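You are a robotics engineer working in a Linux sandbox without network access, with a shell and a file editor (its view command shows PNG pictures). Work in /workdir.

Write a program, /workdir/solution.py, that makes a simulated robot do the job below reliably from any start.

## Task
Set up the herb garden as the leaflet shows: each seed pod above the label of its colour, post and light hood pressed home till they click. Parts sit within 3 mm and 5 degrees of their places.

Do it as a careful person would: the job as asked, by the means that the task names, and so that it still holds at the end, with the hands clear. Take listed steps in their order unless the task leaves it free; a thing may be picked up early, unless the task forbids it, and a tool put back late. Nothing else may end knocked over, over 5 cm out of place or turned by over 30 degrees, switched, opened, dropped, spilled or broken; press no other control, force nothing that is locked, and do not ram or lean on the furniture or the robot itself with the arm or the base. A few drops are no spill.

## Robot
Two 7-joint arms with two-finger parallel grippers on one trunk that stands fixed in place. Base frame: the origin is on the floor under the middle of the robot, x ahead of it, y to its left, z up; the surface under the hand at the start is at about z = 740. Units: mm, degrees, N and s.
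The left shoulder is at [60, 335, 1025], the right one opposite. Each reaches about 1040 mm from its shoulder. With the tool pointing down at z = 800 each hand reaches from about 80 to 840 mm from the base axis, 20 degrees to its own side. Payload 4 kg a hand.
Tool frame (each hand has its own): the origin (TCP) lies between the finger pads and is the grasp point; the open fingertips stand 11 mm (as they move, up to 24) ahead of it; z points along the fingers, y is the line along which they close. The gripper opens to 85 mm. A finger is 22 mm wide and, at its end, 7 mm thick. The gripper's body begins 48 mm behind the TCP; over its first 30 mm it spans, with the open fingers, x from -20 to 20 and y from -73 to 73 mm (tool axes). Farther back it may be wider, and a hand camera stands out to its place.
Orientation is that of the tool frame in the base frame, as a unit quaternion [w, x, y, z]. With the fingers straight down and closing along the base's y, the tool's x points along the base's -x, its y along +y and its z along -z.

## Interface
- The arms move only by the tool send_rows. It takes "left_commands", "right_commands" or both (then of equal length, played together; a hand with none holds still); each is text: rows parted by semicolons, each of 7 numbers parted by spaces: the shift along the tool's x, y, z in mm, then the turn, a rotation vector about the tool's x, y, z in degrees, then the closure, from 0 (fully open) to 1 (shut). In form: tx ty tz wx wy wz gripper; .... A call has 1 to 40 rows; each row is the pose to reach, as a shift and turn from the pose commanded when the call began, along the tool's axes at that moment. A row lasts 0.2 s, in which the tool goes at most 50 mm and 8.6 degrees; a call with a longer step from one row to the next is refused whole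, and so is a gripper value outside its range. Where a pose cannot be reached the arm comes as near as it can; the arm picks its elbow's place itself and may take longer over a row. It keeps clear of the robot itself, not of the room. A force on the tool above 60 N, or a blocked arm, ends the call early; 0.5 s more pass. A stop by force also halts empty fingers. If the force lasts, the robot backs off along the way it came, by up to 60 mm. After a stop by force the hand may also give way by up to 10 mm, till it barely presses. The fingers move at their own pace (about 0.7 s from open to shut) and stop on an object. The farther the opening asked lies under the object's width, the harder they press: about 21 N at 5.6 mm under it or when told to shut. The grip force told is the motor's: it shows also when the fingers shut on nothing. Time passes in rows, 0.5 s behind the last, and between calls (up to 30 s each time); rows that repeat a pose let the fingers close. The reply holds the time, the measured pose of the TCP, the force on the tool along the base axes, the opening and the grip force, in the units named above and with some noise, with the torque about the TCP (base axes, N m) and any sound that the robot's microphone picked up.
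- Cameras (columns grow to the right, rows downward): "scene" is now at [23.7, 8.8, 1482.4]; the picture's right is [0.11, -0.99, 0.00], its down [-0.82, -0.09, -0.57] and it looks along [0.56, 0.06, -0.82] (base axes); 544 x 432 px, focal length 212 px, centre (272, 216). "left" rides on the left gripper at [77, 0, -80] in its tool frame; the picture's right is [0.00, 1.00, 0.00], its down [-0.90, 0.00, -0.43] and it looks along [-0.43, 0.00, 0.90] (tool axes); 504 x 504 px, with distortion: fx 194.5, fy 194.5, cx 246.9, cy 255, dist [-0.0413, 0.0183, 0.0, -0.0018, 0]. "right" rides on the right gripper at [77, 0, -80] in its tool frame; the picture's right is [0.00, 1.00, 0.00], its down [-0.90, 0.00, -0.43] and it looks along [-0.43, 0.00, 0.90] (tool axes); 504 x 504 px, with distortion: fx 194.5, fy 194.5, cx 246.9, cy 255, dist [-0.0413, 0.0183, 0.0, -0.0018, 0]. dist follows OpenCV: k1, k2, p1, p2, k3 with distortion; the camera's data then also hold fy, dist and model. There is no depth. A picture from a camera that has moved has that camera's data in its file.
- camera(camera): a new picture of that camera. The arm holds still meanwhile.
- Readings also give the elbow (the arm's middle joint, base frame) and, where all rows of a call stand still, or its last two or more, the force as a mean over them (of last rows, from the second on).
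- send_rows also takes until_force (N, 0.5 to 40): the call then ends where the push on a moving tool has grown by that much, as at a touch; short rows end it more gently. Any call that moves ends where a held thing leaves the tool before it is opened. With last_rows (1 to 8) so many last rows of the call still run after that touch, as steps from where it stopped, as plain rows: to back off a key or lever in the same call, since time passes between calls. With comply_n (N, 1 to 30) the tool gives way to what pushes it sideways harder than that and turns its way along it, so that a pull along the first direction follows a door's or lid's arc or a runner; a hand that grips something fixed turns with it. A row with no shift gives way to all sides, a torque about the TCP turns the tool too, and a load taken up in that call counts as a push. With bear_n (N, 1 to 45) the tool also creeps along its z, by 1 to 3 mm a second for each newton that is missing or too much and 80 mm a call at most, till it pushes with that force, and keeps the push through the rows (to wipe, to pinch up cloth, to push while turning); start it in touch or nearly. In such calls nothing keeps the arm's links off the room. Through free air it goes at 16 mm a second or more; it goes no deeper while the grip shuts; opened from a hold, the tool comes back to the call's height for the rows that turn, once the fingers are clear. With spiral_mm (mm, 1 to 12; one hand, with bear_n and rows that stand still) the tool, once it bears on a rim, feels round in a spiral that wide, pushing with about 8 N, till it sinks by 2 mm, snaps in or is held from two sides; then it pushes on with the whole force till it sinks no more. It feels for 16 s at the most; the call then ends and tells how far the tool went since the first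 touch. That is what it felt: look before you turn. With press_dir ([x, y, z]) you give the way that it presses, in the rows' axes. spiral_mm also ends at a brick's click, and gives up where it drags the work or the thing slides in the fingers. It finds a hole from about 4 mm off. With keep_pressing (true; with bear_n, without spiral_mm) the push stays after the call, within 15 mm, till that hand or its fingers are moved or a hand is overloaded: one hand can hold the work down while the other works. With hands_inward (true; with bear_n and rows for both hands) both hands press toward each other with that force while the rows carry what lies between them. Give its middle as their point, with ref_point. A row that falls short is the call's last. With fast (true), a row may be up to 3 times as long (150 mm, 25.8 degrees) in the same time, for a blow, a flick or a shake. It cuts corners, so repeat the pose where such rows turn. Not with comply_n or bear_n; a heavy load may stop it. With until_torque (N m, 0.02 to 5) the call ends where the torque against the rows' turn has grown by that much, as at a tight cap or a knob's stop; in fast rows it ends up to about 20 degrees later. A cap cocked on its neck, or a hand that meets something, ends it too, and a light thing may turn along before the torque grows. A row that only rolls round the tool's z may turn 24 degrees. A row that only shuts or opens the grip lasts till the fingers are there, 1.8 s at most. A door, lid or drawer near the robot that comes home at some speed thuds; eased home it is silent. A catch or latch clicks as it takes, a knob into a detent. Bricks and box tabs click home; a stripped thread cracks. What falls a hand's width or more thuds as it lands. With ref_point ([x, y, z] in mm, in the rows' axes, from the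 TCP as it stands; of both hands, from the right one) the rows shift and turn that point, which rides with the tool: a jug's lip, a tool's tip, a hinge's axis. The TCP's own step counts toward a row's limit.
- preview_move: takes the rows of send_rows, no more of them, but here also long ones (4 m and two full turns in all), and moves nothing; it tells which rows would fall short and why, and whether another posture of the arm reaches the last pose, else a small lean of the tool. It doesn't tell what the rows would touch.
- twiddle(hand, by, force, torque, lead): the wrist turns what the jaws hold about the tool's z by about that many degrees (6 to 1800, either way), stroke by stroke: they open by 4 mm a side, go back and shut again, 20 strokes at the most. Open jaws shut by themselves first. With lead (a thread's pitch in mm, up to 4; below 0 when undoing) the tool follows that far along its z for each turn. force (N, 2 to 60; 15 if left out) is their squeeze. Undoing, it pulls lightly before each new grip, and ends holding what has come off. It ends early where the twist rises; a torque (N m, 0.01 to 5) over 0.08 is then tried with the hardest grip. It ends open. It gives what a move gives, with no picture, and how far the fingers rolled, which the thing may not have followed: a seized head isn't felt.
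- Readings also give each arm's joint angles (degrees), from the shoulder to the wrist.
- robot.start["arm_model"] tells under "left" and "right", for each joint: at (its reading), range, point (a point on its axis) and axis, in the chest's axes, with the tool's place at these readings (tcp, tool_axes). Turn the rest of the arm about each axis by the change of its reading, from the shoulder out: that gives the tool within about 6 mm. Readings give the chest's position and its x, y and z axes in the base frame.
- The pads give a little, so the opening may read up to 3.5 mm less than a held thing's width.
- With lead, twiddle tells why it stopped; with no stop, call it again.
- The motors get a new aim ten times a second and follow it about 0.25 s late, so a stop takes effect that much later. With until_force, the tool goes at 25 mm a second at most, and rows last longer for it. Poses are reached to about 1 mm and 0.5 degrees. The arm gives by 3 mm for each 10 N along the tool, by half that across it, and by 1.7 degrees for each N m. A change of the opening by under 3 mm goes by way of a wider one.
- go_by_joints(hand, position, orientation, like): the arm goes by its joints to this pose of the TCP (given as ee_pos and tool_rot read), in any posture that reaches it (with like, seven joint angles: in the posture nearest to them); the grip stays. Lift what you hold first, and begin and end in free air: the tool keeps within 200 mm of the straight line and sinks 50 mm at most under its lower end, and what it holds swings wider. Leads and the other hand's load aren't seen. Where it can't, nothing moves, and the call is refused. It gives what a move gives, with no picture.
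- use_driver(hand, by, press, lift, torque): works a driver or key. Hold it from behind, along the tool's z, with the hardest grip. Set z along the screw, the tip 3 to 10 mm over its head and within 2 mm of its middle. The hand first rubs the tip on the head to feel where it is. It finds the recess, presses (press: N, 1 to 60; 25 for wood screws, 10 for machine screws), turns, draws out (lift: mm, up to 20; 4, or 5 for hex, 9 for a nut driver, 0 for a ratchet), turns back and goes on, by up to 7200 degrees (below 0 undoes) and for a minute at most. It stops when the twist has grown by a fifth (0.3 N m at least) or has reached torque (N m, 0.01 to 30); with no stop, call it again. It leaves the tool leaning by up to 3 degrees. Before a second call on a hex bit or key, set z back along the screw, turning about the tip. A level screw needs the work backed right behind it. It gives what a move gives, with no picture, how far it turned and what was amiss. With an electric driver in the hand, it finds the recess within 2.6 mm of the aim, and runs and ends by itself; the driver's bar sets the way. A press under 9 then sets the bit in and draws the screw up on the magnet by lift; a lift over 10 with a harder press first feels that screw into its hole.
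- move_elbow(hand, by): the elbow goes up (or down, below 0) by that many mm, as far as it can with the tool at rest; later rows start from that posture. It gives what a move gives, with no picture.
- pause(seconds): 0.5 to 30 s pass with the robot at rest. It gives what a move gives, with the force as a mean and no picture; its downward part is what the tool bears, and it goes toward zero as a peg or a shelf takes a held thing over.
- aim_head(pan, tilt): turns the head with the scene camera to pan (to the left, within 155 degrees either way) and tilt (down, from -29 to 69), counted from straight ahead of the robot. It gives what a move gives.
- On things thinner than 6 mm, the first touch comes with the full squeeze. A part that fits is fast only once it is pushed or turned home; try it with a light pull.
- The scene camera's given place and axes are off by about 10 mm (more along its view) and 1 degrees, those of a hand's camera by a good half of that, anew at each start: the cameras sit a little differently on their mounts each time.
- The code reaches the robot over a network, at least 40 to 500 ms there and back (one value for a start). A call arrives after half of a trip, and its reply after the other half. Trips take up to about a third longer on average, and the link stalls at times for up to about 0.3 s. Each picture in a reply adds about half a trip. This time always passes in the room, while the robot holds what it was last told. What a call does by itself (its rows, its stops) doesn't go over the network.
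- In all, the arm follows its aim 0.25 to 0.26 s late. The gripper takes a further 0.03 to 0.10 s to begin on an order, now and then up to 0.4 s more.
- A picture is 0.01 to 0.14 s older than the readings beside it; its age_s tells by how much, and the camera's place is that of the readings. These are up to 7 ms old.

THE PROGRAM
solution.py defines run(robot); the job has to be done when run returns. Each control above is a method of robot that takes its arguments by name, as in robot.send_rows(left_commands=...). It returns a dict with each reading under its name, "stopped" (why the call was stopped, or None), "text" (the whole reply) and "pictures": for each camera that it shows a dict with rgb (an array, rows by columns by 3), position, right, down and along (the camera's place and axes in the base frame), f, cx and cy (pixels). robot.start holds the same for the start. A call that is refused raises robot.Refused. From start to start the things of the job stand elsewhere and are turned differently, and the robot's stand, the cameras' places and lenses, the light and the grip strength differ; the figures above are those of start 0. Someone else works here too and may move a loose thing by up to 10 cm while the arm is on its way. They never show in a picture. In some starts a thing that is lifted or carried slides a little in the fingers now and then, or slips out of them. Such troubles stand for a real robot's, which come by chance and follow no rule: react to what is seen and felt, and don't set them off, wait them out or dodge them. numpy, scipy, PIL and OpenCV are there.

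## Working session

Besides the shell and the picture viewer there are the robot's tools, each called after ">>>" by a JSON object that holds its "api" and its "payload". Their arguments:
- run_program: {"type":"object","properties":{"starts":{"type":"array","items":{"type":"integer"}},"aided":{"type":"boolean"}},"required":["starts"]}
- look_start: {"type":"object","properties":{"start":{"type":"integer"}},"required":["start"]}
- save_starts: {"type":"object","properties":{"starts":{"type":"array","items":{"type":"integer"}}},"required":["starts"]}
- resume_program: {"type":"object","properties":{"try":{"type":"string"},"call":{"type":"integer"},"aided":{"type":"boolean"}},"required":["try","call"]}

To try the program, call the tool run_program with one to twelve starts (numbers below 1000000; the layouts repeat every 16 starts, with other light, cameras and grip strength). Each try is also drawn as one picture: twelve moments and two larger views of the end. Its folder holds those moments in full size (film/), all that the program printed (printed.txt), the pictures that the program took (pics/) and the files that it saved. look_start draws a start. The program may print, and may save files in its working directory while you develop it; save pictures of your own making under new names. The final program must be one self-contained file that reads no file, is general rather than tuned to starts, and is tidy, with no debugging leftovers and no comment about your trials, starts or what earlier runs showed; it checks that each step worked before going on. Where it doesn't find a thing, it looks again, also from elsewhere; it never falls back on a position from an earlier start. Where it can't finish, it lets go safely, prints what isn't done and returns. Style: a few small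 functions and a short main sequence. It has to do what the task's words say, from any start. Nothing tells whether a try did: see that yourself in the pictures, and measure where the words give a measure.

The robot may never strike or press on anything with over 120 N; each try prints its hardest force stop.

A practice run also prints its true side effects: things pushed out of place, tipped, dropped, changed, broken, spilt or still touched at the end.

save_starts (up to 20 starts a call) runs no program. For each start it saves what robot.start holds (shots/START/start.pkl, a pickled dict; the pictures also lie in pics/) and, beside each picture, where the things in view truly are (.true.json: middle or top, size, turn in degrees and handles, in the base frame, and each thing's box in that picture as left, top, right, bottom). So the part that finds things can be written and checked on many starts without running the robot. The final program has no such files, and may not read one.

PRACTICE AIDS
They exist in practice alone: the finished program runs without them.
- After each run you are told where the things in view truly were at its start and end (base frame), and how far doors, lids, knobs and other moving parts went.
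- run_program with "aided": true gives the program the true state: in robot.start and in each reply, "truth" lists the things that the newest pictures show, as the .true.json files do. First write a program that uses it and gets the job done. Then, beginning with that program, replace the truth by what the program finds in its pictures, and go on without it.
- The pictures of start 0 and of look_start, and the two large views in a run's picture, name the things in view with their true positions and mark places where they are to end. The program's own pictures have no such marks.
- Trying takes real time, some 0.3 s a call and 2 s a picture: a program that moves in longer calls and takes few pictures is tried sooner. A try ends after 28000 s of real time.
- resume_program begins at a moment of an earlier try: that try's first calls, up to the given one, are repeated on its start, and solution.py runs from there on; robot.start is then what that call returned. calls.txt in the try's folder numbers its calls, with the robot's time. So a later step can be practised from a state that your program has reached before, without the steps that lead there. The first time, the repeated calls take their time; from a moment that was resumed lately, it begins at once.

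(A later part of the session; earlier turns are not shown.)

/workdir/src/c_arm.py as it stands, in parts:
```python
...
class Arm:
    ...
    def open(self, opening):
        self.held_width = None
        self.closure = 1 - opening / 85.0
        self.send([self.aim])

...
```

>>> {"api": "run_program", "payload": {"starts": [92,93,94,95,100,104,106,107], "aided": true}}

```text
start 92: the program ran to its end; ended at 791 s after 383 calls; force stops 0; side effects: none; picture: runs/020_start92/film.png
truly, at the start (base frame, mm): herb garden tank middle [628.0, 36.0, 775.0], turned -87.0 degrees; planting deck middle [773.0, 50.0, 755.0], turned -90.0 degrees; net pot middle [437.0, 200.0, 759.0], turned -167.0 degrees; green seed pod middle [569.0, 350.0, 763.0], turned -176.0 degrees; sprouting dome middle [563.0, -187.0, 758.0], turned 24.0 degrees; net pot middle [503.0, 288.0, 759.0], turned 33.0 degrees; blue seed pod middle [742.0, 236.0, 763.0], turned 13.0 degrees; sprouting dome middle [409.0, -217.0, 758.0], turned 62.0 degrees; net pot middle [622.0, 246.0, 759.0], turned 81.0 degrees; red seed pod middle [496.0, 181.0, 763.0], turned -145.0 degrees; sprouting dome middle [467.0, 117.0, 758.0], turned 106.0 degrees; net pot middle [684.0, 250.0, 759.0], turned 94.0 degrees; yellow seed pod middle [792.0, 439.0, 763.0], turned 179.0 degrees; sprouting dome middle [483.0, 9.0, 758.0], turned -25.0 degrees; lamp post middle [777.0, -192.0, 831.0], turned -91.0 degrees; grow light hood middle [517.0, 518.0, 752.0], turned 6.0 degrees
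truly, at the end (base frame, mm): herb garden tank middle [627.0, 36.0, 775.0], turned -87.0 degrees; planting deck middle [608.0, 35.0, 819.0], turned -87.0 degrees; net pot middle [611.0, -13.0, 806.0], turned -161.0 degrees; sprouting dome middle [610.0, -12.0, 836.0], turned 57.0 degrees; net pot middle [614.0, -77.0, 806.0], turned 33.0 degrees; blue seed pod middle [605.0, 82.0, 814.0], turned -14.0 degrees; sprouting dome middle [614.0, -77.0, 836.0], turned 80.0 degrees; net pot middle [602.0, 146.0, 806.0], turned 58.0 degrees; red seed pod middle [610.0, -13.0, 814.0], turned 51.0 degrees; sprouting dome middle [605.0, 82.0, 836.0], turned 94.0 degrees; net pot middle [605.0, 81.0, 806.0], turned 26.0 degrees; yellow seed pod middle [614.0, -77.0, 814.0], turned 135.0 degrees; sprouting dome middle [602.0, 147.0, 836.0], turned -50.0 degrees; lamp post middle [676.0, 39.0, 855.0], turned -87.0 degrees; grow light hood middle [639.0, 37.0, 936.0], turned -87.0 degrees; pan support middle [618.0, -435.0, 765.0], turned 80.0 degrees

start 93: the program ran to its end; ended at 1057 s after 521 calls; force stops 0; side effects: none; picture: runs/020_start93/film.png
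truly, at the start (base frame, mm): herb garden tank middle [548.0, -8.0, 775.0], turned -92.0 degrees; planting deck middle [713.0, 43.0, 755.0], turned 84.0 degrees; net pot middle [390.0, 23.0, 759.0], turned 3.0 degrees; green seed pod middle [797.0, 236.0, 763.0], turned 140.0 degrees; sprouting dome middle [411.0, -276.0, 758.0], turned -105.0 degrees; net pot middle [429.0, 345.0, 759.0], turned -84.0 degrees; blue seed pod middle [674.0, 359.0, 763.0], turned -56.0 degrees; sprouting dome middle [387.0, -127.0, 758.0], turned -31.0 degrees; net pot middle [417.0, 128.0, 759.0], turned -104.0 degrees; red seed pod middle [347.0, 78.0, 763.0], turned -161.0 degrees; sprouting dome middle [774.0, -338.0, 758.0], turned 11.0 degrees; net pot middle [579.0, 226.0, 759.0], turned -158.0 degrees; yellow seed pod middle [498.0, 258.0, 763.0], turned -28.0 degrees; sprouting dome middle [603.0, -255.0, 758.0], turned 146.0 degrees; lamp post middle [695.0, -180.0, 831.0], turned -84.0 degrees; grow light hood middle [573.0, 453.0, 752.0], turned 2.0 degrees
truly, at the end (base frame, mm): herb garden tank middle [549.0, -7.0, 775.0], turned -92.0 degrees; planting deck middle [530.0, -6.0, 819.0], turned 88.0 degrees; net pot middle [529.0, -53.0, 806.0], turned 137.0 degrees; green seed pod middle [534.0, 105.0, 814.0], turned 92.0 degrees; sprouting dome middle [528.0, -53.0, 836.0], turned -78.0 degrees; net pot middle [526.0, -118.0, 806.0], turned 102.0 degrees; blue seed pod middle [533.0, 41.0, 814.0], turned -72.0 degrees; sprouting dome middle [535.0, 105.0, 836.0], turned -65.0 degrees; net pot middle [534.0, 106.0, 806.0], turned -109.0 degrees; red seed pod middle [530.0, -53.0, 814.0], turned -163.0 degrees; sprouting dome middle [526.0, -119.0, 836.0],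 turned -63.0 degrees; net pot middle [532.0, 41.0, 806.0], turned -174.0 degrees; yellow seed pod middle [527.0, -118.0, 814.0], turned -29.0 degrees; sprouting dome middle [532.0, 41.0, 836.0], turned -156.0 degrees; grow light hood middle [561.0, -8.0, 936.0], turned -92.0 degrees; pan support middle [568.0, -485.0, 765.0], turned 80.0 degrees

start 94: the program ran to its end; ended at 720 s after 277 calls; force stops 0; side effects: none; picture: runs/020_start94/film.png
truly, at the start (base frame, mm): herb garden tank middle [564.0, 83.0, 775.0], turned -89.0 degrees; planting deck middle [716.0, 65.0, 755.0], turned -92.0 degrees; net pot middle [768.0, 344.0, 759.0], turned 112.0 degrees; green seed pod middle [434.0, 175.0, 763.0], turned 132.0 degrees; sprouting dome middle [455.0, -305.0, 758.0], turned -62.0 degrees; net pot middle [368.0, 218.0, 759.0], turned 114.0 degrees; blue seed pod middle [834.0, 392.0, 763.0], turned 175.0 degrees; sprouting dome middle [365.0, -4.0, 758.0], turned 125.0 degrees; net pot middle [548.0, 317.0, 759.0], turned 57.0 degrees; red seed pod middle [680.0, 314.0, 763.0], turned -153.0 degrees; sprouting dome middle [634.0, -161.0, 758.0], turned 21.0 degrees; net pot middle [434.0, 93.0, 759.0], turned -120.0 degrees; yellow seed pod middle [849.0, 309.0, 763.0], turned 135.0 degrees; sprouting dome middle [757.0, -213.0, 758.0], turned -57.0 degrees; lamp post middle [659.0, -258.0, 831.0], turned -118.0 degrees; grow light hood middle [595.0, 494.0, 752.0], turned -153.0 degrees
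truly, at the end (base frame, mm): herb garden tank middle [563.0, 86.0, 775.0], turned -90.0 degrees; planting deck middle [546.0, 87.0, 819.0], turned -90.0 degrees; net pot middle [509.0, 386.0, 759.0], turned 134.0 degrees; green seed pod middle [434.0, 175.0, 763.0], turned 132.0 degrees; sprouting dome middle [455.0, -305.0, 758.0], turned -62.0 degrees; net pot middle [546.0, 133.0, 806.0], turned 101.0 degrees; blue seed pod middle [700.0, 179.0, 763.0], turned 174.0 degrees; sprouting dome middle [365.0, -4.0, 758.0], turned 125.0 degrees; net pot middle [546.0, 40.0, 806.0], turned 42.0 degrees; red seed pod middle [680.0, 314.0, 763.0], turned -153.0 degrees; sprouting dome middle [634.0, -161.0, 758.0], turned 21.0 degrees; net pot middle [544.0, 199.0, 806.0], turned -134.0 degrees; yellow seed pod middle [849.0, 309.0, 763.0], turned 135.0 degrees; sprouting dome middle [757.0, -213.0, 758.0], turned -57.0 degrees; lamp post middle [659.0, -258.0, 831.0], turned -118.0 degrees; grow light hood middle [595.0, 494.0, 752.0], turned -153.0 degrees
Not done: pot, green, blue, red, yellow, dome, dome, dome, dome, post, hood
Because the tries for this step are used up

start 95: the program ran to its end; ended at 1028 s after 383 calls; force stops 0; side effects: none; picture: runs/020_start95/film.png
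truly, at the start (base frame, mm): herb garden tank middle [476.0, -109.0, 775.0], turned 21.0 degrees; planting deck middle [714.0, 57.0, 755.0], turned -90.0 degrees; net pot middle [369.0, 115.0, 759.0], turned 105.0 degrees; green seed pod middle [696.0, 242.0, 763.0], turned -88.0 degrees; sprouting dome middle [532.0, -367.0, 758.0], turned 179.0 degrees; net pot middle [418.0, 239.0, 759.0], turned -159.0 degrees; blue seed pod middle [351.0, 176.0, 763.0], turned 78.0 degrees; sprouting dome middle [382.0, -387.0, 758.0], turned -159.0 degrees; net pot middle [610.0, 168.0, 759.0], turned -67.0 degrees; red seed pod middle [546.0, 212.0, 763.0], turned -98.0 degrees; sprouting dome middle [436.0, -303.0, 758.0], turned 99.0 degrees; net pot middle [832.0, 313.0, 759.0], turned -16.0 degrees; yellow seed pod middle [702.0, 334.0, 763.0], turned 171.0 degrees; sprouting dome middle [700.0, -362.0, 758.0], turned -176.0 degrees; lamp post middle [702.0, -239.0, 831.0], turned -85.0 degrees; grow light hood middle [528.0, 453.0, 752.0], turned 52.0 degrees
truly, at the end (base frame, mm): herb garden tank middle [476.0, -109.0, 775.0], turned 21.0 degrees; planting deck middle [483.0, -126.0, 819.0], turned -159.0 degrees; net pot middle [378.0, -166.0, 806.0], turned 94.0 degrees; green seed pod middle [696.0, 242.0, 763.0], turned -88.0 degrees; sprouting dome middle [532.0, -367.0, 758.0], turned 179.0 degrees; net pot middle [438.0, -143.0, 806.0], turned -142.0 degrees; blue seed pod middle [351.0, 176.0, 763.0], turned 78.0 degrees; sprouting dome middle [382.0, -387.0, 758.0], turned -159.0 degrees; net pot middle [539.0, 1.0, 759.0], turned -61.0 degrees; red seed pod middle [546.0, 212.0, 763.0], turned -98.0 degrees; sprouting dome middle [436.0, -303.0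, 758.0], turned 99.0 degrees; net pot middle [526.0, -110.0, 806.0], turned -10.0 degrees; yellow seed pod middle [702.0, 334.0, 763.0], turned 171.0 degrees; sprouting dome middle [700.0, -362.0, 758.0], turned -176.0 degrees; lamp post middle [702.0, -239.0, 831.0], turned -85.0 degrees; grow light hood middle [528.0, 453.0, 752.0], turned 52.0 degrees
Not done: pot, green, blue, red, yellow, dome, dome, dome, dome, post, hood
Because the tries for this step are used up

start 100: the program ran to its end; ended at 1246 s after 436 calls; force stops 0; side effects: none; picture: runs/020_start100/film.png
truly, at the start (base frame, mm): herb garden tank middle [430.0, 30.0, 775.0], turned -68.0 degrees; planting deck middle [718.0, 0.0, 755.0], turned -89.0 degrees; net pot middle [639.0, 251.0, 759.0], turned 27.0 degrees; green seed pod middle [723.0, 258.0, 763.0], turned -142.0 degrees; sprouting dome middle [483.0, -332.0, 758.0], turned 31.0 degrees; net pot middle [841.0, 288.0, 759.0], turned 71.0 degrees; blue seed pod middle [704.0, 311.0, 763.0], turned 53.0 degrees; sprouting dome middle [557.0, -212.0, 758.0], turned -86.0 degrees; net pot middle [520.0, 273.0, 759.0], turned 43.0 degrees; red seed pod middle [618.0, 9.0, 763.0], turned 45.0 degrees; sprouting dome middle [454.0, -206.0, 758.0], turned 143.0 degrees; net pot middle [425.0, 240.0, 759.0], turned 53.0 degrees; yellow seed pod middle [766.0, 348.0, 763.0], turned 71.0 degrees; sprouting dome middle [709.0, -307.0, 758.0], turned -166.0 degrees; lamp post middle [683.0, -221.0, 831.0], turned -113.0 degrees; grow light hood middle [572.0, 466.0, 752.0], turned -32.0 degrees
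truly, at the end (base frame, mm): herb garden tank middle [430.0, 29.0, 775.0], turned -68.0 degrees; planting deck middle [414.0, 22.0, 819.0], turned -68.0 degrees; net pot middle [432.0, -21.0, 806.0], turned 24.0 degrees; green seed pod middle [371.0, 125.0, 814.0], turned -168.0 degrees; sprouting dome middle [396.0, 65.0, 836.0], turned 72.0 degrees; net pot middle [457.0, -81.0, 806.0], turned 19.0 degrees; blue seed pod middle [395.0, 65.0, 814.0], turned 30.0 degrees; sprouting dome middle [591.0, 87.0, 758.0], turned 154.0 degrees; net pot middle [395.0, 65.0, 806.0], turned 61.0 degrees; red seed pod middle [431.0, -22.0, 814.0], turned 39.0 degrees; sprouting dome middle [370.0, 126.0, 836.0], turned 166.0 degrees; net pot middle [371.0, 125.0, 806.0], turned 34.0 degrees; yellow seed pod middle [456.0, -81.0, 814.0], turned 32.0 degrees; sprouting dome middle [634.0, -96.0, 758.0], turned 24.0 degrees; lamp post middle [683.0, -221.0, 831.0], turned -113.0 degrees; grow light hood middle [572.0, 466.0, 752.0], turned -32.0 degrees
Not done: dome, dome, post, hood
Because the tries for this step are used up

start 104: the program ran to its end; ended at 1035 s after 466 calls; force stops 0; side effects: none; picture: runs/020_start104/film.png
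truly, at the start (base frame, mm): herb garden tank middle [512.0, 18.0, 775.0], turned 172.0 degrees; planting deck middle [768.0, -25.0, 755.0], turned -86.0 degrees; net pot middle [531.0, 259.0, 759.0], turned 173.0 degrees; green seed pod middle [725.0, 306.0, 763.0], turned 18.0 degrees; sprouting dome middle [549.0, -364.0, 758.0], turned 135.0 degrees; net pot middle [579.0, 194.0, 759.0], turned 153.0 degrees; blue seed pod middle [796.0, 164.0, 763.0], turned -81.0 degrees; sprouting dome middle [810.0, -274.0, 758.0], turned 2.0 degrees; net pot middle [660.0, 193.0, 759.0], turned -173.0 degrees; red seed pod middle [781.0, 311.0, 763.0], turned -47.0 degrees; sprouting dome middle [508.0, -138.0, 758.0], turned -168.0 degrees; net pot middle [662.0, 325.0, 759.0], turned 83.0 degrees; yellow seed pod middle [424.0, 258.0, 763.0], turned 123.0 degrees; sprouting dome middle [591.0, -180.0, 758.0], turned 48.0 degrees; lamp post middle [684.0, -262.0, 831.0], turned -65.0 degrees; grow light hood middle [685.0, 476.0, 752.0], turned 167.0 degrees
truly, at the end (base frame, mm): herb garden tank middle [513.0, 18.0, 775.0], turned 172.0 degrees; planting deck middle [516.0, 36.0, 819.0], turned 172.0 degrees; net pot middle [470.0, 43.0, 806.0], turned 154.0 degrees; green seed pod middle [627.0, 21.0, 814.0], turned 10.0 degrees; sprouting dome middle [549.0, -364.0, 758.0], turned 135.0 degrees; net pot middle [627.0, 20.0, 806.0], turned 148.0 degrees; blue seed pod middle [563.0, 30.0, 814.0], turned -104.0 degrees; sprouting dome middle [810.0, -274.0, 758.0], turned 2.0 degrees; net pot middle [564.0, 29.0, 806.0], turned -179.0 degrees; red seed pod middle [470.0, 43.0, 814.0], turned -58.0 degrees; sprouting dome middle [508.0, -138.0, 758.0], turned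 -168.0 degrees; net pot middle [406.0, 52.0, 806.0], turned 68.0 degrees; yellow seed pod middle [409.0, 116.0, 763.0], turned 127.0 degrees; sprouting dome middle [591.0, -180.0, 758.0], turned 48.0 degrees; lamp post middle [684.0, -262.0, 831.0], turned -65.0 degrees; grow light hood middle [685.0, 476.0, 752.0], turned 167.0 degrees
Not done: yellow, dome, dome, dome, dome, post, hood
Because the tries for this step are used up

start 106: the program ran to its end; ended at 1581 s after 880 calls; force stops 0; side effects: none; picture: runs/020_start106/film.png
truly, at the start (base frame, mm): herb garden tank middle [486.0, 14.0, 775.0], turned -132.0 degrees; planting deck middle [711.0, 10.0, 755.0], turned -91.0 degrees; net pot middle [509.0, 252.0, 759.0], turned 101.0 degrees; green seed pod middle [649.0, 210.0, 763.0], turned 26.0 degrees; sprouting dome middle [718.0, -305.0, 758.0], turned 60.0 degrees; net pot middle [359.0, 276.0, 759.0], turned -38.0 degrees; blue seed pod middle [386.0, 212.0, 763.0], turned 44.0 degrees; sprouting dome middle [564.0, -249.0, 758.0], turned -72.0 degrees; net pot middle [725.0, 224.0, 759.0], turned -176.0 degrees; red seed pod middle [665.0, 279.0, 763.0], turned -164.0 degrees; sprouting dome middle [452.0, -227.0, 758.0], turned 126.0 degrees; net pot middle [572.0, 210.0, 759.0], turned 167.0 degrees; yellow seed pod middle [805.0, 358.0, 763.0], turned -174.0 degrees; sprouting dome middle [568.0, -365.0, 758.0], turned 14.0 degrees; lamp post middle [686.0, -215.0, 831.0], turned -66.0 degrees; grow light hood middle [571.0, 452.0, 752.0], turned 48.0 degrees
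truly, at the end (base frame, mm): herb garden tank middle [464.0, -346.0, 775.0], turned -169.0 degrees; planting deck middle [460.0, -328.0, 819.0], turned -169.0 degrees; net pot middle [505.0, -319.0, 806.0], turned 65.0 degrees; green seed pod middle [569.0, -305.0, 814.0], turned 20.0 degrees; sprouting dome middle [720.0, -304.0, 758.0], turned 60.0 degrees; net pot middle [414.0, -336.0, 806.0], turned -70.0 degrees; blue seed pod middle [504.0, -319.0, 814.0], turned 22.0 degrees; sprouting dome middle [587.0, -391.0, 758.0], turned 118.0 degrees; net pot middle [351.0, -349.0, 806.0], turned -5.0 degrees; red seed pod middle [414.0, -335.0, 814.0], turned 179.0 degrees; sprouting dome middle [569.0, -305.0, 836.0], turned 86.0 degrees; net pot middle [570.0, -305.0, 806.0], turned 176.0 degrees; yellow seed pod middle [351.0, -348.0, 814.0], turned 135.0 degrees; sprouting dome middle [588.0, -391.0, 791.0], turned 6.0 degrees; lamp post middle [686.0, -215.0, 831.0], turned -66.0 degrees; grow light hood middle [571.0, 452.0, 752.0], turned 48.0 degrees
Not done: dome, dome, dome, dome, post, hood
Because the tries for this step are used up

start 107: the program ran to its end; ended at 1258 s after 583 calls; force stops 0; side effects: none; picture: runs/020_start107/film.png
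truly, at the start (base frame, mm): herb garden tank middle [625.0, 33.0, 775.0], turned -89.0 degrees; planting deck middle [765.0, 26.0, 755.0], turned -89.0 degrees; net pot middle [446.0, 174.0, 759.0], turned -94.0 degrees; green seed pod middle [869.0, 386.0, 763.0], turned 136.0 degrees; sprouting dome middle [688.0, -218.0, 758.0], turned 102.0 degrees; net pot middle [617.0, 339.0, 759.0], turned -66.0 degrees; blue seed pod middle [771.0, 351.0, 763.0], turned -90.0 degrees; sprouting dome middle [480.0, -120.0, 758.0], turned -41.0 degrees; net pot middle [769.0, 291.0, 759.0], turned 87.0 degrees; red seed pod middle [397.0, 395.0, 763.0], turned 34.0 degrees; sprouting dome middle [465.0, 1.0, 758.0], turned 134.0 degrees; net pot middle [461.0, 80.0, 759.0], turned 109.0 degrees; yellow seed pod middle [504.0, 305.0, 763.0], turned -106.0 degrees; sprouting dome middle [392.0, -259.0, 758.0], turned 102.0 degrees; lamp post middle [770.0, -246.0, 831.0], turned -69.0 degrees; grow light hood middle [558.0, 542.0, 752.0], turned -14.0 degrees
truly, at the end (base frame, mm): herb garden tank middle [625.0, 33.0, 775.0], turned -89.0 degrees; planting deck middle [607.0, 32.0, 819.0], turned -89.0 degrees; net pot middle [606.0, 80.0, 806.0], turned -105.0 degrees; green seed pod middle [605.0, 145.0, 814.0], turned 73.0 degrees; sprouting dome middle [711.0, -541.0, 761.0], turned 66.0 degrees; net pot middle [607.0, -14.0, 806.0], turned -74.0 degrees; blue seed pod middle [606.0, 80.0, 814.0], turned -136.0 degrees; sprouting dome middle [606.0, 80.0, 836.0], turned -70.0 degrees; net pot middle [608.0, -79.0, 806.0], turned -27.0 degrees; red seed pod middle [606.0, -14.0, 814.0], turned -41.0 degrees; sprouting dome middle [605.0, 144.0, 836.0], turned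 132.0 degrees; net pot middle [605.0, 144.0, 806.0], turned 123.0 degrees; yellow seed pod middle [608.0, -79.0, 814.0], turned 169.0 degrees; sprouting dome middle [606.0, -13.0, 836.0], turned 87.0 degrees; lamp post middle [770.0, -246.0, 831.0], turned -69.0 degrees; grow light hood middle [558.0, 542.0, 752.0], turned -14.0 degrees
Not done: dome, post, hood
Because the tries for this step are used up
```

```bash
cd /workdir; cat > dev/sum.py <<'E'
import sys,re
for d in sys.argv[1:]:
    out=[]; last=None
    for l in open(d+'/log.txt'):
        l=l.strip().replace('.0,',',').replace('.0]',']')
        if l.startswith('STEP'):
            n=l.split("'")[1]; out.append('|'+n[:3]+('@'+l.split()[-1] if out and '!' in out[-1] else ''))
        elif l.startswith('in ') and not l.split()[3]=='1': out.append(f'in{l.split()[1]}x{l.split()[3]}')
        elif l.startswith('! tilted'):
            t=eval(l[9:l.index(' found')]); f=eval(l[l.index(' found')+7:l.index(' missing')]); m=l[l.index('missing')+8:]
            s='!{'+' '.join(f"{a.split()[-1][:3]}{[int(v) for v in c]}{e}".replace(' ','') for a,c,_,e in t)+'>'+' '.join(f"{a[:3]}{[int(v) for v in c]}{e}".replace(' ','') for a,c,e in f)+(' MISS' if m!='{}' else '')+'}'
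            out.append(s if s!=last else '!{=}'); last=s
        elif l.startswith('!'): out.append(re.sub(r'TROUBLE advance |the |call ','',l).replace('! ','!').replace('. ',' '))
        elif l.startswith('END'): out.append(l)
    s=' '.join(out); s=re.sub(r'(\|\w\w\w )+(?=\|)','.. ',s)
    print('==',d[-12:],s[:int(__import__('os').environ.get('N',1000))],'\n')
E
python3 dev/sum.py runs/020_start{94,95,100,104}
```

```text
== /020_start94 .. |pot !DROP at [681 309 856.] 96 !{pot[746,431,759]180>pot[746,433,758]179} |pot@117 !aside pot 179 None 117 !aside blue 0 0 117 |pot@129 !aside pot 179 None 129 !pot can't be gripped where it is 129 !{pot[746,431,759]180>pot[746,432,758]179} |pot@150 !aside pot 179 83 150 |pot@164 !aside pot 83 0 164 !it slipped out of fingers 175 !{pot[509,386,759]180>pot[509,386,758]179} |pot@196 !aside pot 179 None 196 !pot can't be gripped where it is 196 !{=} |pot@216 !aside pot 179 None 216 !pot can't be gripped where it is 216 !{=} |pot@236 !aside pot 179 None 236 !pot can't be gripped where it is 236 !{=} |pot@256 !aside pot 179 None 256 !pot can't be gripped where it is 256 !{=} END 277 719.8 cpu 205 

== /020_start95 .. |pot !DROP at [505 -23 876.] 66 !{pot[539,1,759]180>pot[539,0,759]179} |pot@87 |pot !DROP at [811 313 805.] 111 !{pot[539,1,759]180 pot[869,308,759]83>pot[539,0,759]179 pot[868,309,760]83} |pot@132 !aside pot 179 None 132 !aside pot 83 83 132 |pot@144 !aside pot 179 None 144 !aside pot 83 0 144 !arm found no way there 160 !{pot[539,1,759]180 pot[625,82,759]83>pot[539,0,759]179 pot[625,81,760]82} |pot@186 !aside pot 179 None 186 !aside pot 82 0 186 |pot@201 in5.4x2 |pot !aside pot 179 None 221 !pot can't be gripped where it is 221 !{pot[539,1,759]180>pot[539,0,759]179} |pot@242 !aside pot 179 None 242 !pot can't be gripped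 where it is 242 !{=} |pot@262 !aside pot 179 None 262 !pot can't be gripped where it is 262 !{=} |pot@282 !aside pot 179 None 282 !pot can't be gripped where it is 282 !{=} |pot@302 !aside pot 179 None 302 !pot can't be gripped where it is 302 !{=} |pot@322 !aside pot 179 None 322 !pot can't be gripped where it is 322 !{=} |pot@342 !aside pot 179 None 342 !pot can' 

== 020_start100 |dec in-1.5x2 .. |blu !it slipped out of fingers 136 !{>} |blu@157 .. |dom !DROP at [426  12 896.] 230 !{dom[591,87,758]180>dom[590,87,758]179} |dom@250 |dom !DROP at [ 536 -128  876.] 275 !{dom[591,87,758]180 dom[634,-96,758]180>dom[590,87,758]179 dom[633,-97,758]179} |dom@295 !aside dome 179 None 295 !aside dome 179 None 295 !dome can't be gripped where it is 295 !{=} |dom@315 !aside dome 179 None 315 !aside dome 179 None 315 !dome can't be gripped where it is 315 !{=} |dom@335 !aside dome 179 None 335 !aside dome 179 None 335 !dome can't be gripped where it is 335 !{=} |dom@355 !aside dome 179 None 355 !aside dome 179 None 355 !dome can't be gripped where it is 355 !{=} |dom@375 !aside dome 179 None 375 !aside dome 179 None 375 !dome can't be gripped where it is 375 !{=} |dom@395 !aside dome 179 None 395 !aside dome 179 None 395 !dome can't be gripped where it is 395 !{=} |dom@415 !aside dome 179 None 415 !aside dome 179 None 415 !dome can't be gripped where it is 415 !{dom[591,87,7 

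== 020_start104 |dec !it slipped out of fingers 33 !{>dec[538,30,815]0} |dec@53 !aside deck 0 0 53 |dec@65 .. |pot !DROP at [662 193 806.] 112 !{>} |pot@133 .. |pot in5.6x4 .. |blu !DROP at [698 109 835.] 214 !{=} |blu@235 |red !it slipped out of fingers 259 !{=} |red@280 |yel !DROP at [412 112 898.] 304 !{=} |yel@325 !aside yellow 0 None 325 !yellow can't be gripped where it is 325 !{=} |yel@345 !aside yellow 0 None 345 !yellow can't be gripped where it is 345 !{=} |yel@365 !aside yellow 0 None 365 !yellow can't be gripped where it is 365 !{=} |yel@385 !aside yellow 0 None 385 !yellow can't be gripped where it is 385 !{=} |yel@405 !aside yellow 0 None 405 !yellow can't be gripped where it is 405 !{=} |yel@425 !aside yellow 0 None 425 !yellow can't be gripped where it is 425 !{=} |yel@445 !aside yellow 0 None 445 !yellow can't be gripped where it is 445 !{=} END 466 1035.1 cpu 132 
```

```bash
cd /workdir; N=1900 python3 dev/sum.py runs/020_start{106,107}
```

```text
== 020_start106 .. |pot !DROP at [509 253 806.] 66 !{>} |pot@87 .. |pot !DROP at [467   5 906.] 127 !{pot[480,-138,759]83>pot[483,-138,760]82} |pot@148 !aside pot 82 0 148 |pot@162 .. |yel !DROP at [800 361 817.] 237 !{>} |yel@258 |dom !DROP at [550 110 906.] 284 !{>dom[476,24,837]115} |dom@304 !dome does not go in 351 !{>dom[481,27,837]116} |dom@376 !dome does not go in 423 !{dom[585,-309,758]180>dom[586,-309,758]179 dom[503,-329,835]89} |dom@447 !dome does not go in 494 !{dom[585,-309,758]180>dom[586,-309,758]179 dom[484,-268,837]115} |dom@519 !dome does not go in 566 !{dom[585,-309,758]180>dom[585,-308,758]179 dom[598,-289,835]90} |dom@591 !dome does not go in 638 !{dom[585,-309,758]180>dom[585,-309,758]179 dom[487,-255,837]115} |dom@663 !dome does not go in 710 !{dom[587,-391,758]180 dom[588,-391,791]158>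 MISS} !take_out ('dome', -47, 0) 752 !take_out ('dome', 47, 0) 758 !take_out ('dome', 112, 0) 764 |dom@770 !dome does not go in 817 !{dom[587,-391,758]180 dom[588,-391,791]158>dom[474,-322,836]0 MISS} !take_out ('dome', -47, 0) 860 !take_out ('dome', 47, 0) 866 !take_out ('dome', 112, 0) 872 END 880 1581.2 cpu 148 

== 020_start107 .. |pot in5.5x2 |pot !DROP at [691 146 875.] 83 !{pot[833,284,759]83>pot[834,284,760]83} |pot@104 in6.9x2 |pot !aside pot 83 83 122 |pot@135 !aside pot 83 0 135 |pot@150 |gre !DROP at [657 251 817.] 175 !{>} |gre@196 .. |red !DROP at [527 149 887.] 236 !{=} |red@257 |yel !DROP at [551 133 887.] 281 !{pod[526,148,753]90>yel[526,148,753]89} |yel@302 !aside yellow 89 0 302 |yel@317 .. |dom !DROP at [ 647 -118  896.] 376 !{dom[711,-541,761]90>} |dom@396 |dom !fingers did not close on dome 421 !{dom[711,-541,761]90>dom[709,-535,763]115} |dom@442 !aside dome 115 None 442 !dome can't be gripped where it is 442 !{dom[711,-541,761]90>dom[709,-539,763]115} |dom@462 !aside dome 115 None 462 !dome can't be gripped where it is 462 !{dom[711,-541,761]90>dom[710,-538,763]115} |dom@482 !aside dome 115 None 482 !dome can't be gripped where it is 482 !{dom[711,-541,761]90>dom[711,-540,761]89} |dom@502 !aside dome 89 None 502 !dome can't be gripped where it is 502 !{=} |dom@522 !aside dome 89 None 522 !dome can't be gripped where it is 522 !{=} |dom@542 !aside dome 89 None 542 !dome can't be gripped where it is 542 !{=} |dom@562 !aside dome 89 None 562 !dome can't be gripped where it is 562 !{=} END 583 1257.5 cpu 208 
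```

```bash
cd /workdir; ls; wc -l src/*; cat build.sh
```

```text
Run 013 (vision program, truth only logged): 48 ok, 50 ok (slow), 53/60 hood not done (garden re-measure fails with hood held).
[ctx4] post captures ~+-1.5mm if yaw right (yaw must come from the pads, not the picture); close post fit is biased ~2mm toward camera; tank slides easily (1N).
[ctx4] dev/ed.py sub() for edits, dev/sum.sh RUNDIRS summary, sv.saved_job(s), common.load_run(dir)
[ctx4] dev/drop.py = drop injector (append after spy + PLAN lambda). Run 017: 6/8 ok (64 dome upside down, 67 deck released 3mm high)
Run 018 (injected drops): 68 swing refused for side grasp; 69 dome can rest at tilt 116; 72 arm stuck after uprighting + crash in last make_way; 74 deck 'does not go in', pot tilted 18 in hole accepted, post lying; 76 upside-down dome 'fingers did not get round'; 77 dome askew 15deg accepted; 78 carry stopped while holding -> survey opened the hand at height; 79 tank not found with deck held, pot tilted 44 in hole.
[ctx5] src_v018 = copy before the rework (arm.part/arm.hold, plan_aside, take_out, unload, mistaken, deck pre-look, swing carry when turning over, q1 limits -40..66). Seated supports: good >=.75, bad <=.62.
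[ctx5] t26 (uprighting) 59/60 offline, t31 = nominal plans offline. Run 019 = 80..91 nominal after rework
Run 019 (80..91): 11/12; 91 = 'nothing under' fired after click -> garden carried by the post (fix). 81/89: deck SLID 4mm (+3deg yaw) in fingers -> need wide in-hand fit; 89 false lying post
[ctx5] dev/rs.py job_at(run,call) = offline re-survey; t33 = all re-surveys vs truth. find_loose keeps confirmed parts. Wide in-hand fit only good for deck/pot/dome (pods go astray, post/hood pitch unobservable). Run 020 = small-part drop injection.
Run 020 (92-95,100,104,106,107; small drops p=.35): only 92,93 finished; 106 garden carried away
build.sh
dev
pics
runs
shots
solution.py
src
src_v018
start0
   88 src/a_head.py
  146 src/b_parts.py
  185 src/c_arm.py
  105 src/d_view.py
  130 src/e_fit.py
   59 src/f_find.py
  102 src/g_plan.py
  414 src/h_job.py
   11 src/z_main.py
 1240 total
cd /workdir; cat src/[a-z]_*.py > solution.py; [ "$1" = dev ] && cat dev/spy.py >> solution.py; python3 -c "import ast;ast.parse(open('solution.py').read())"; wc -l solution.py
```

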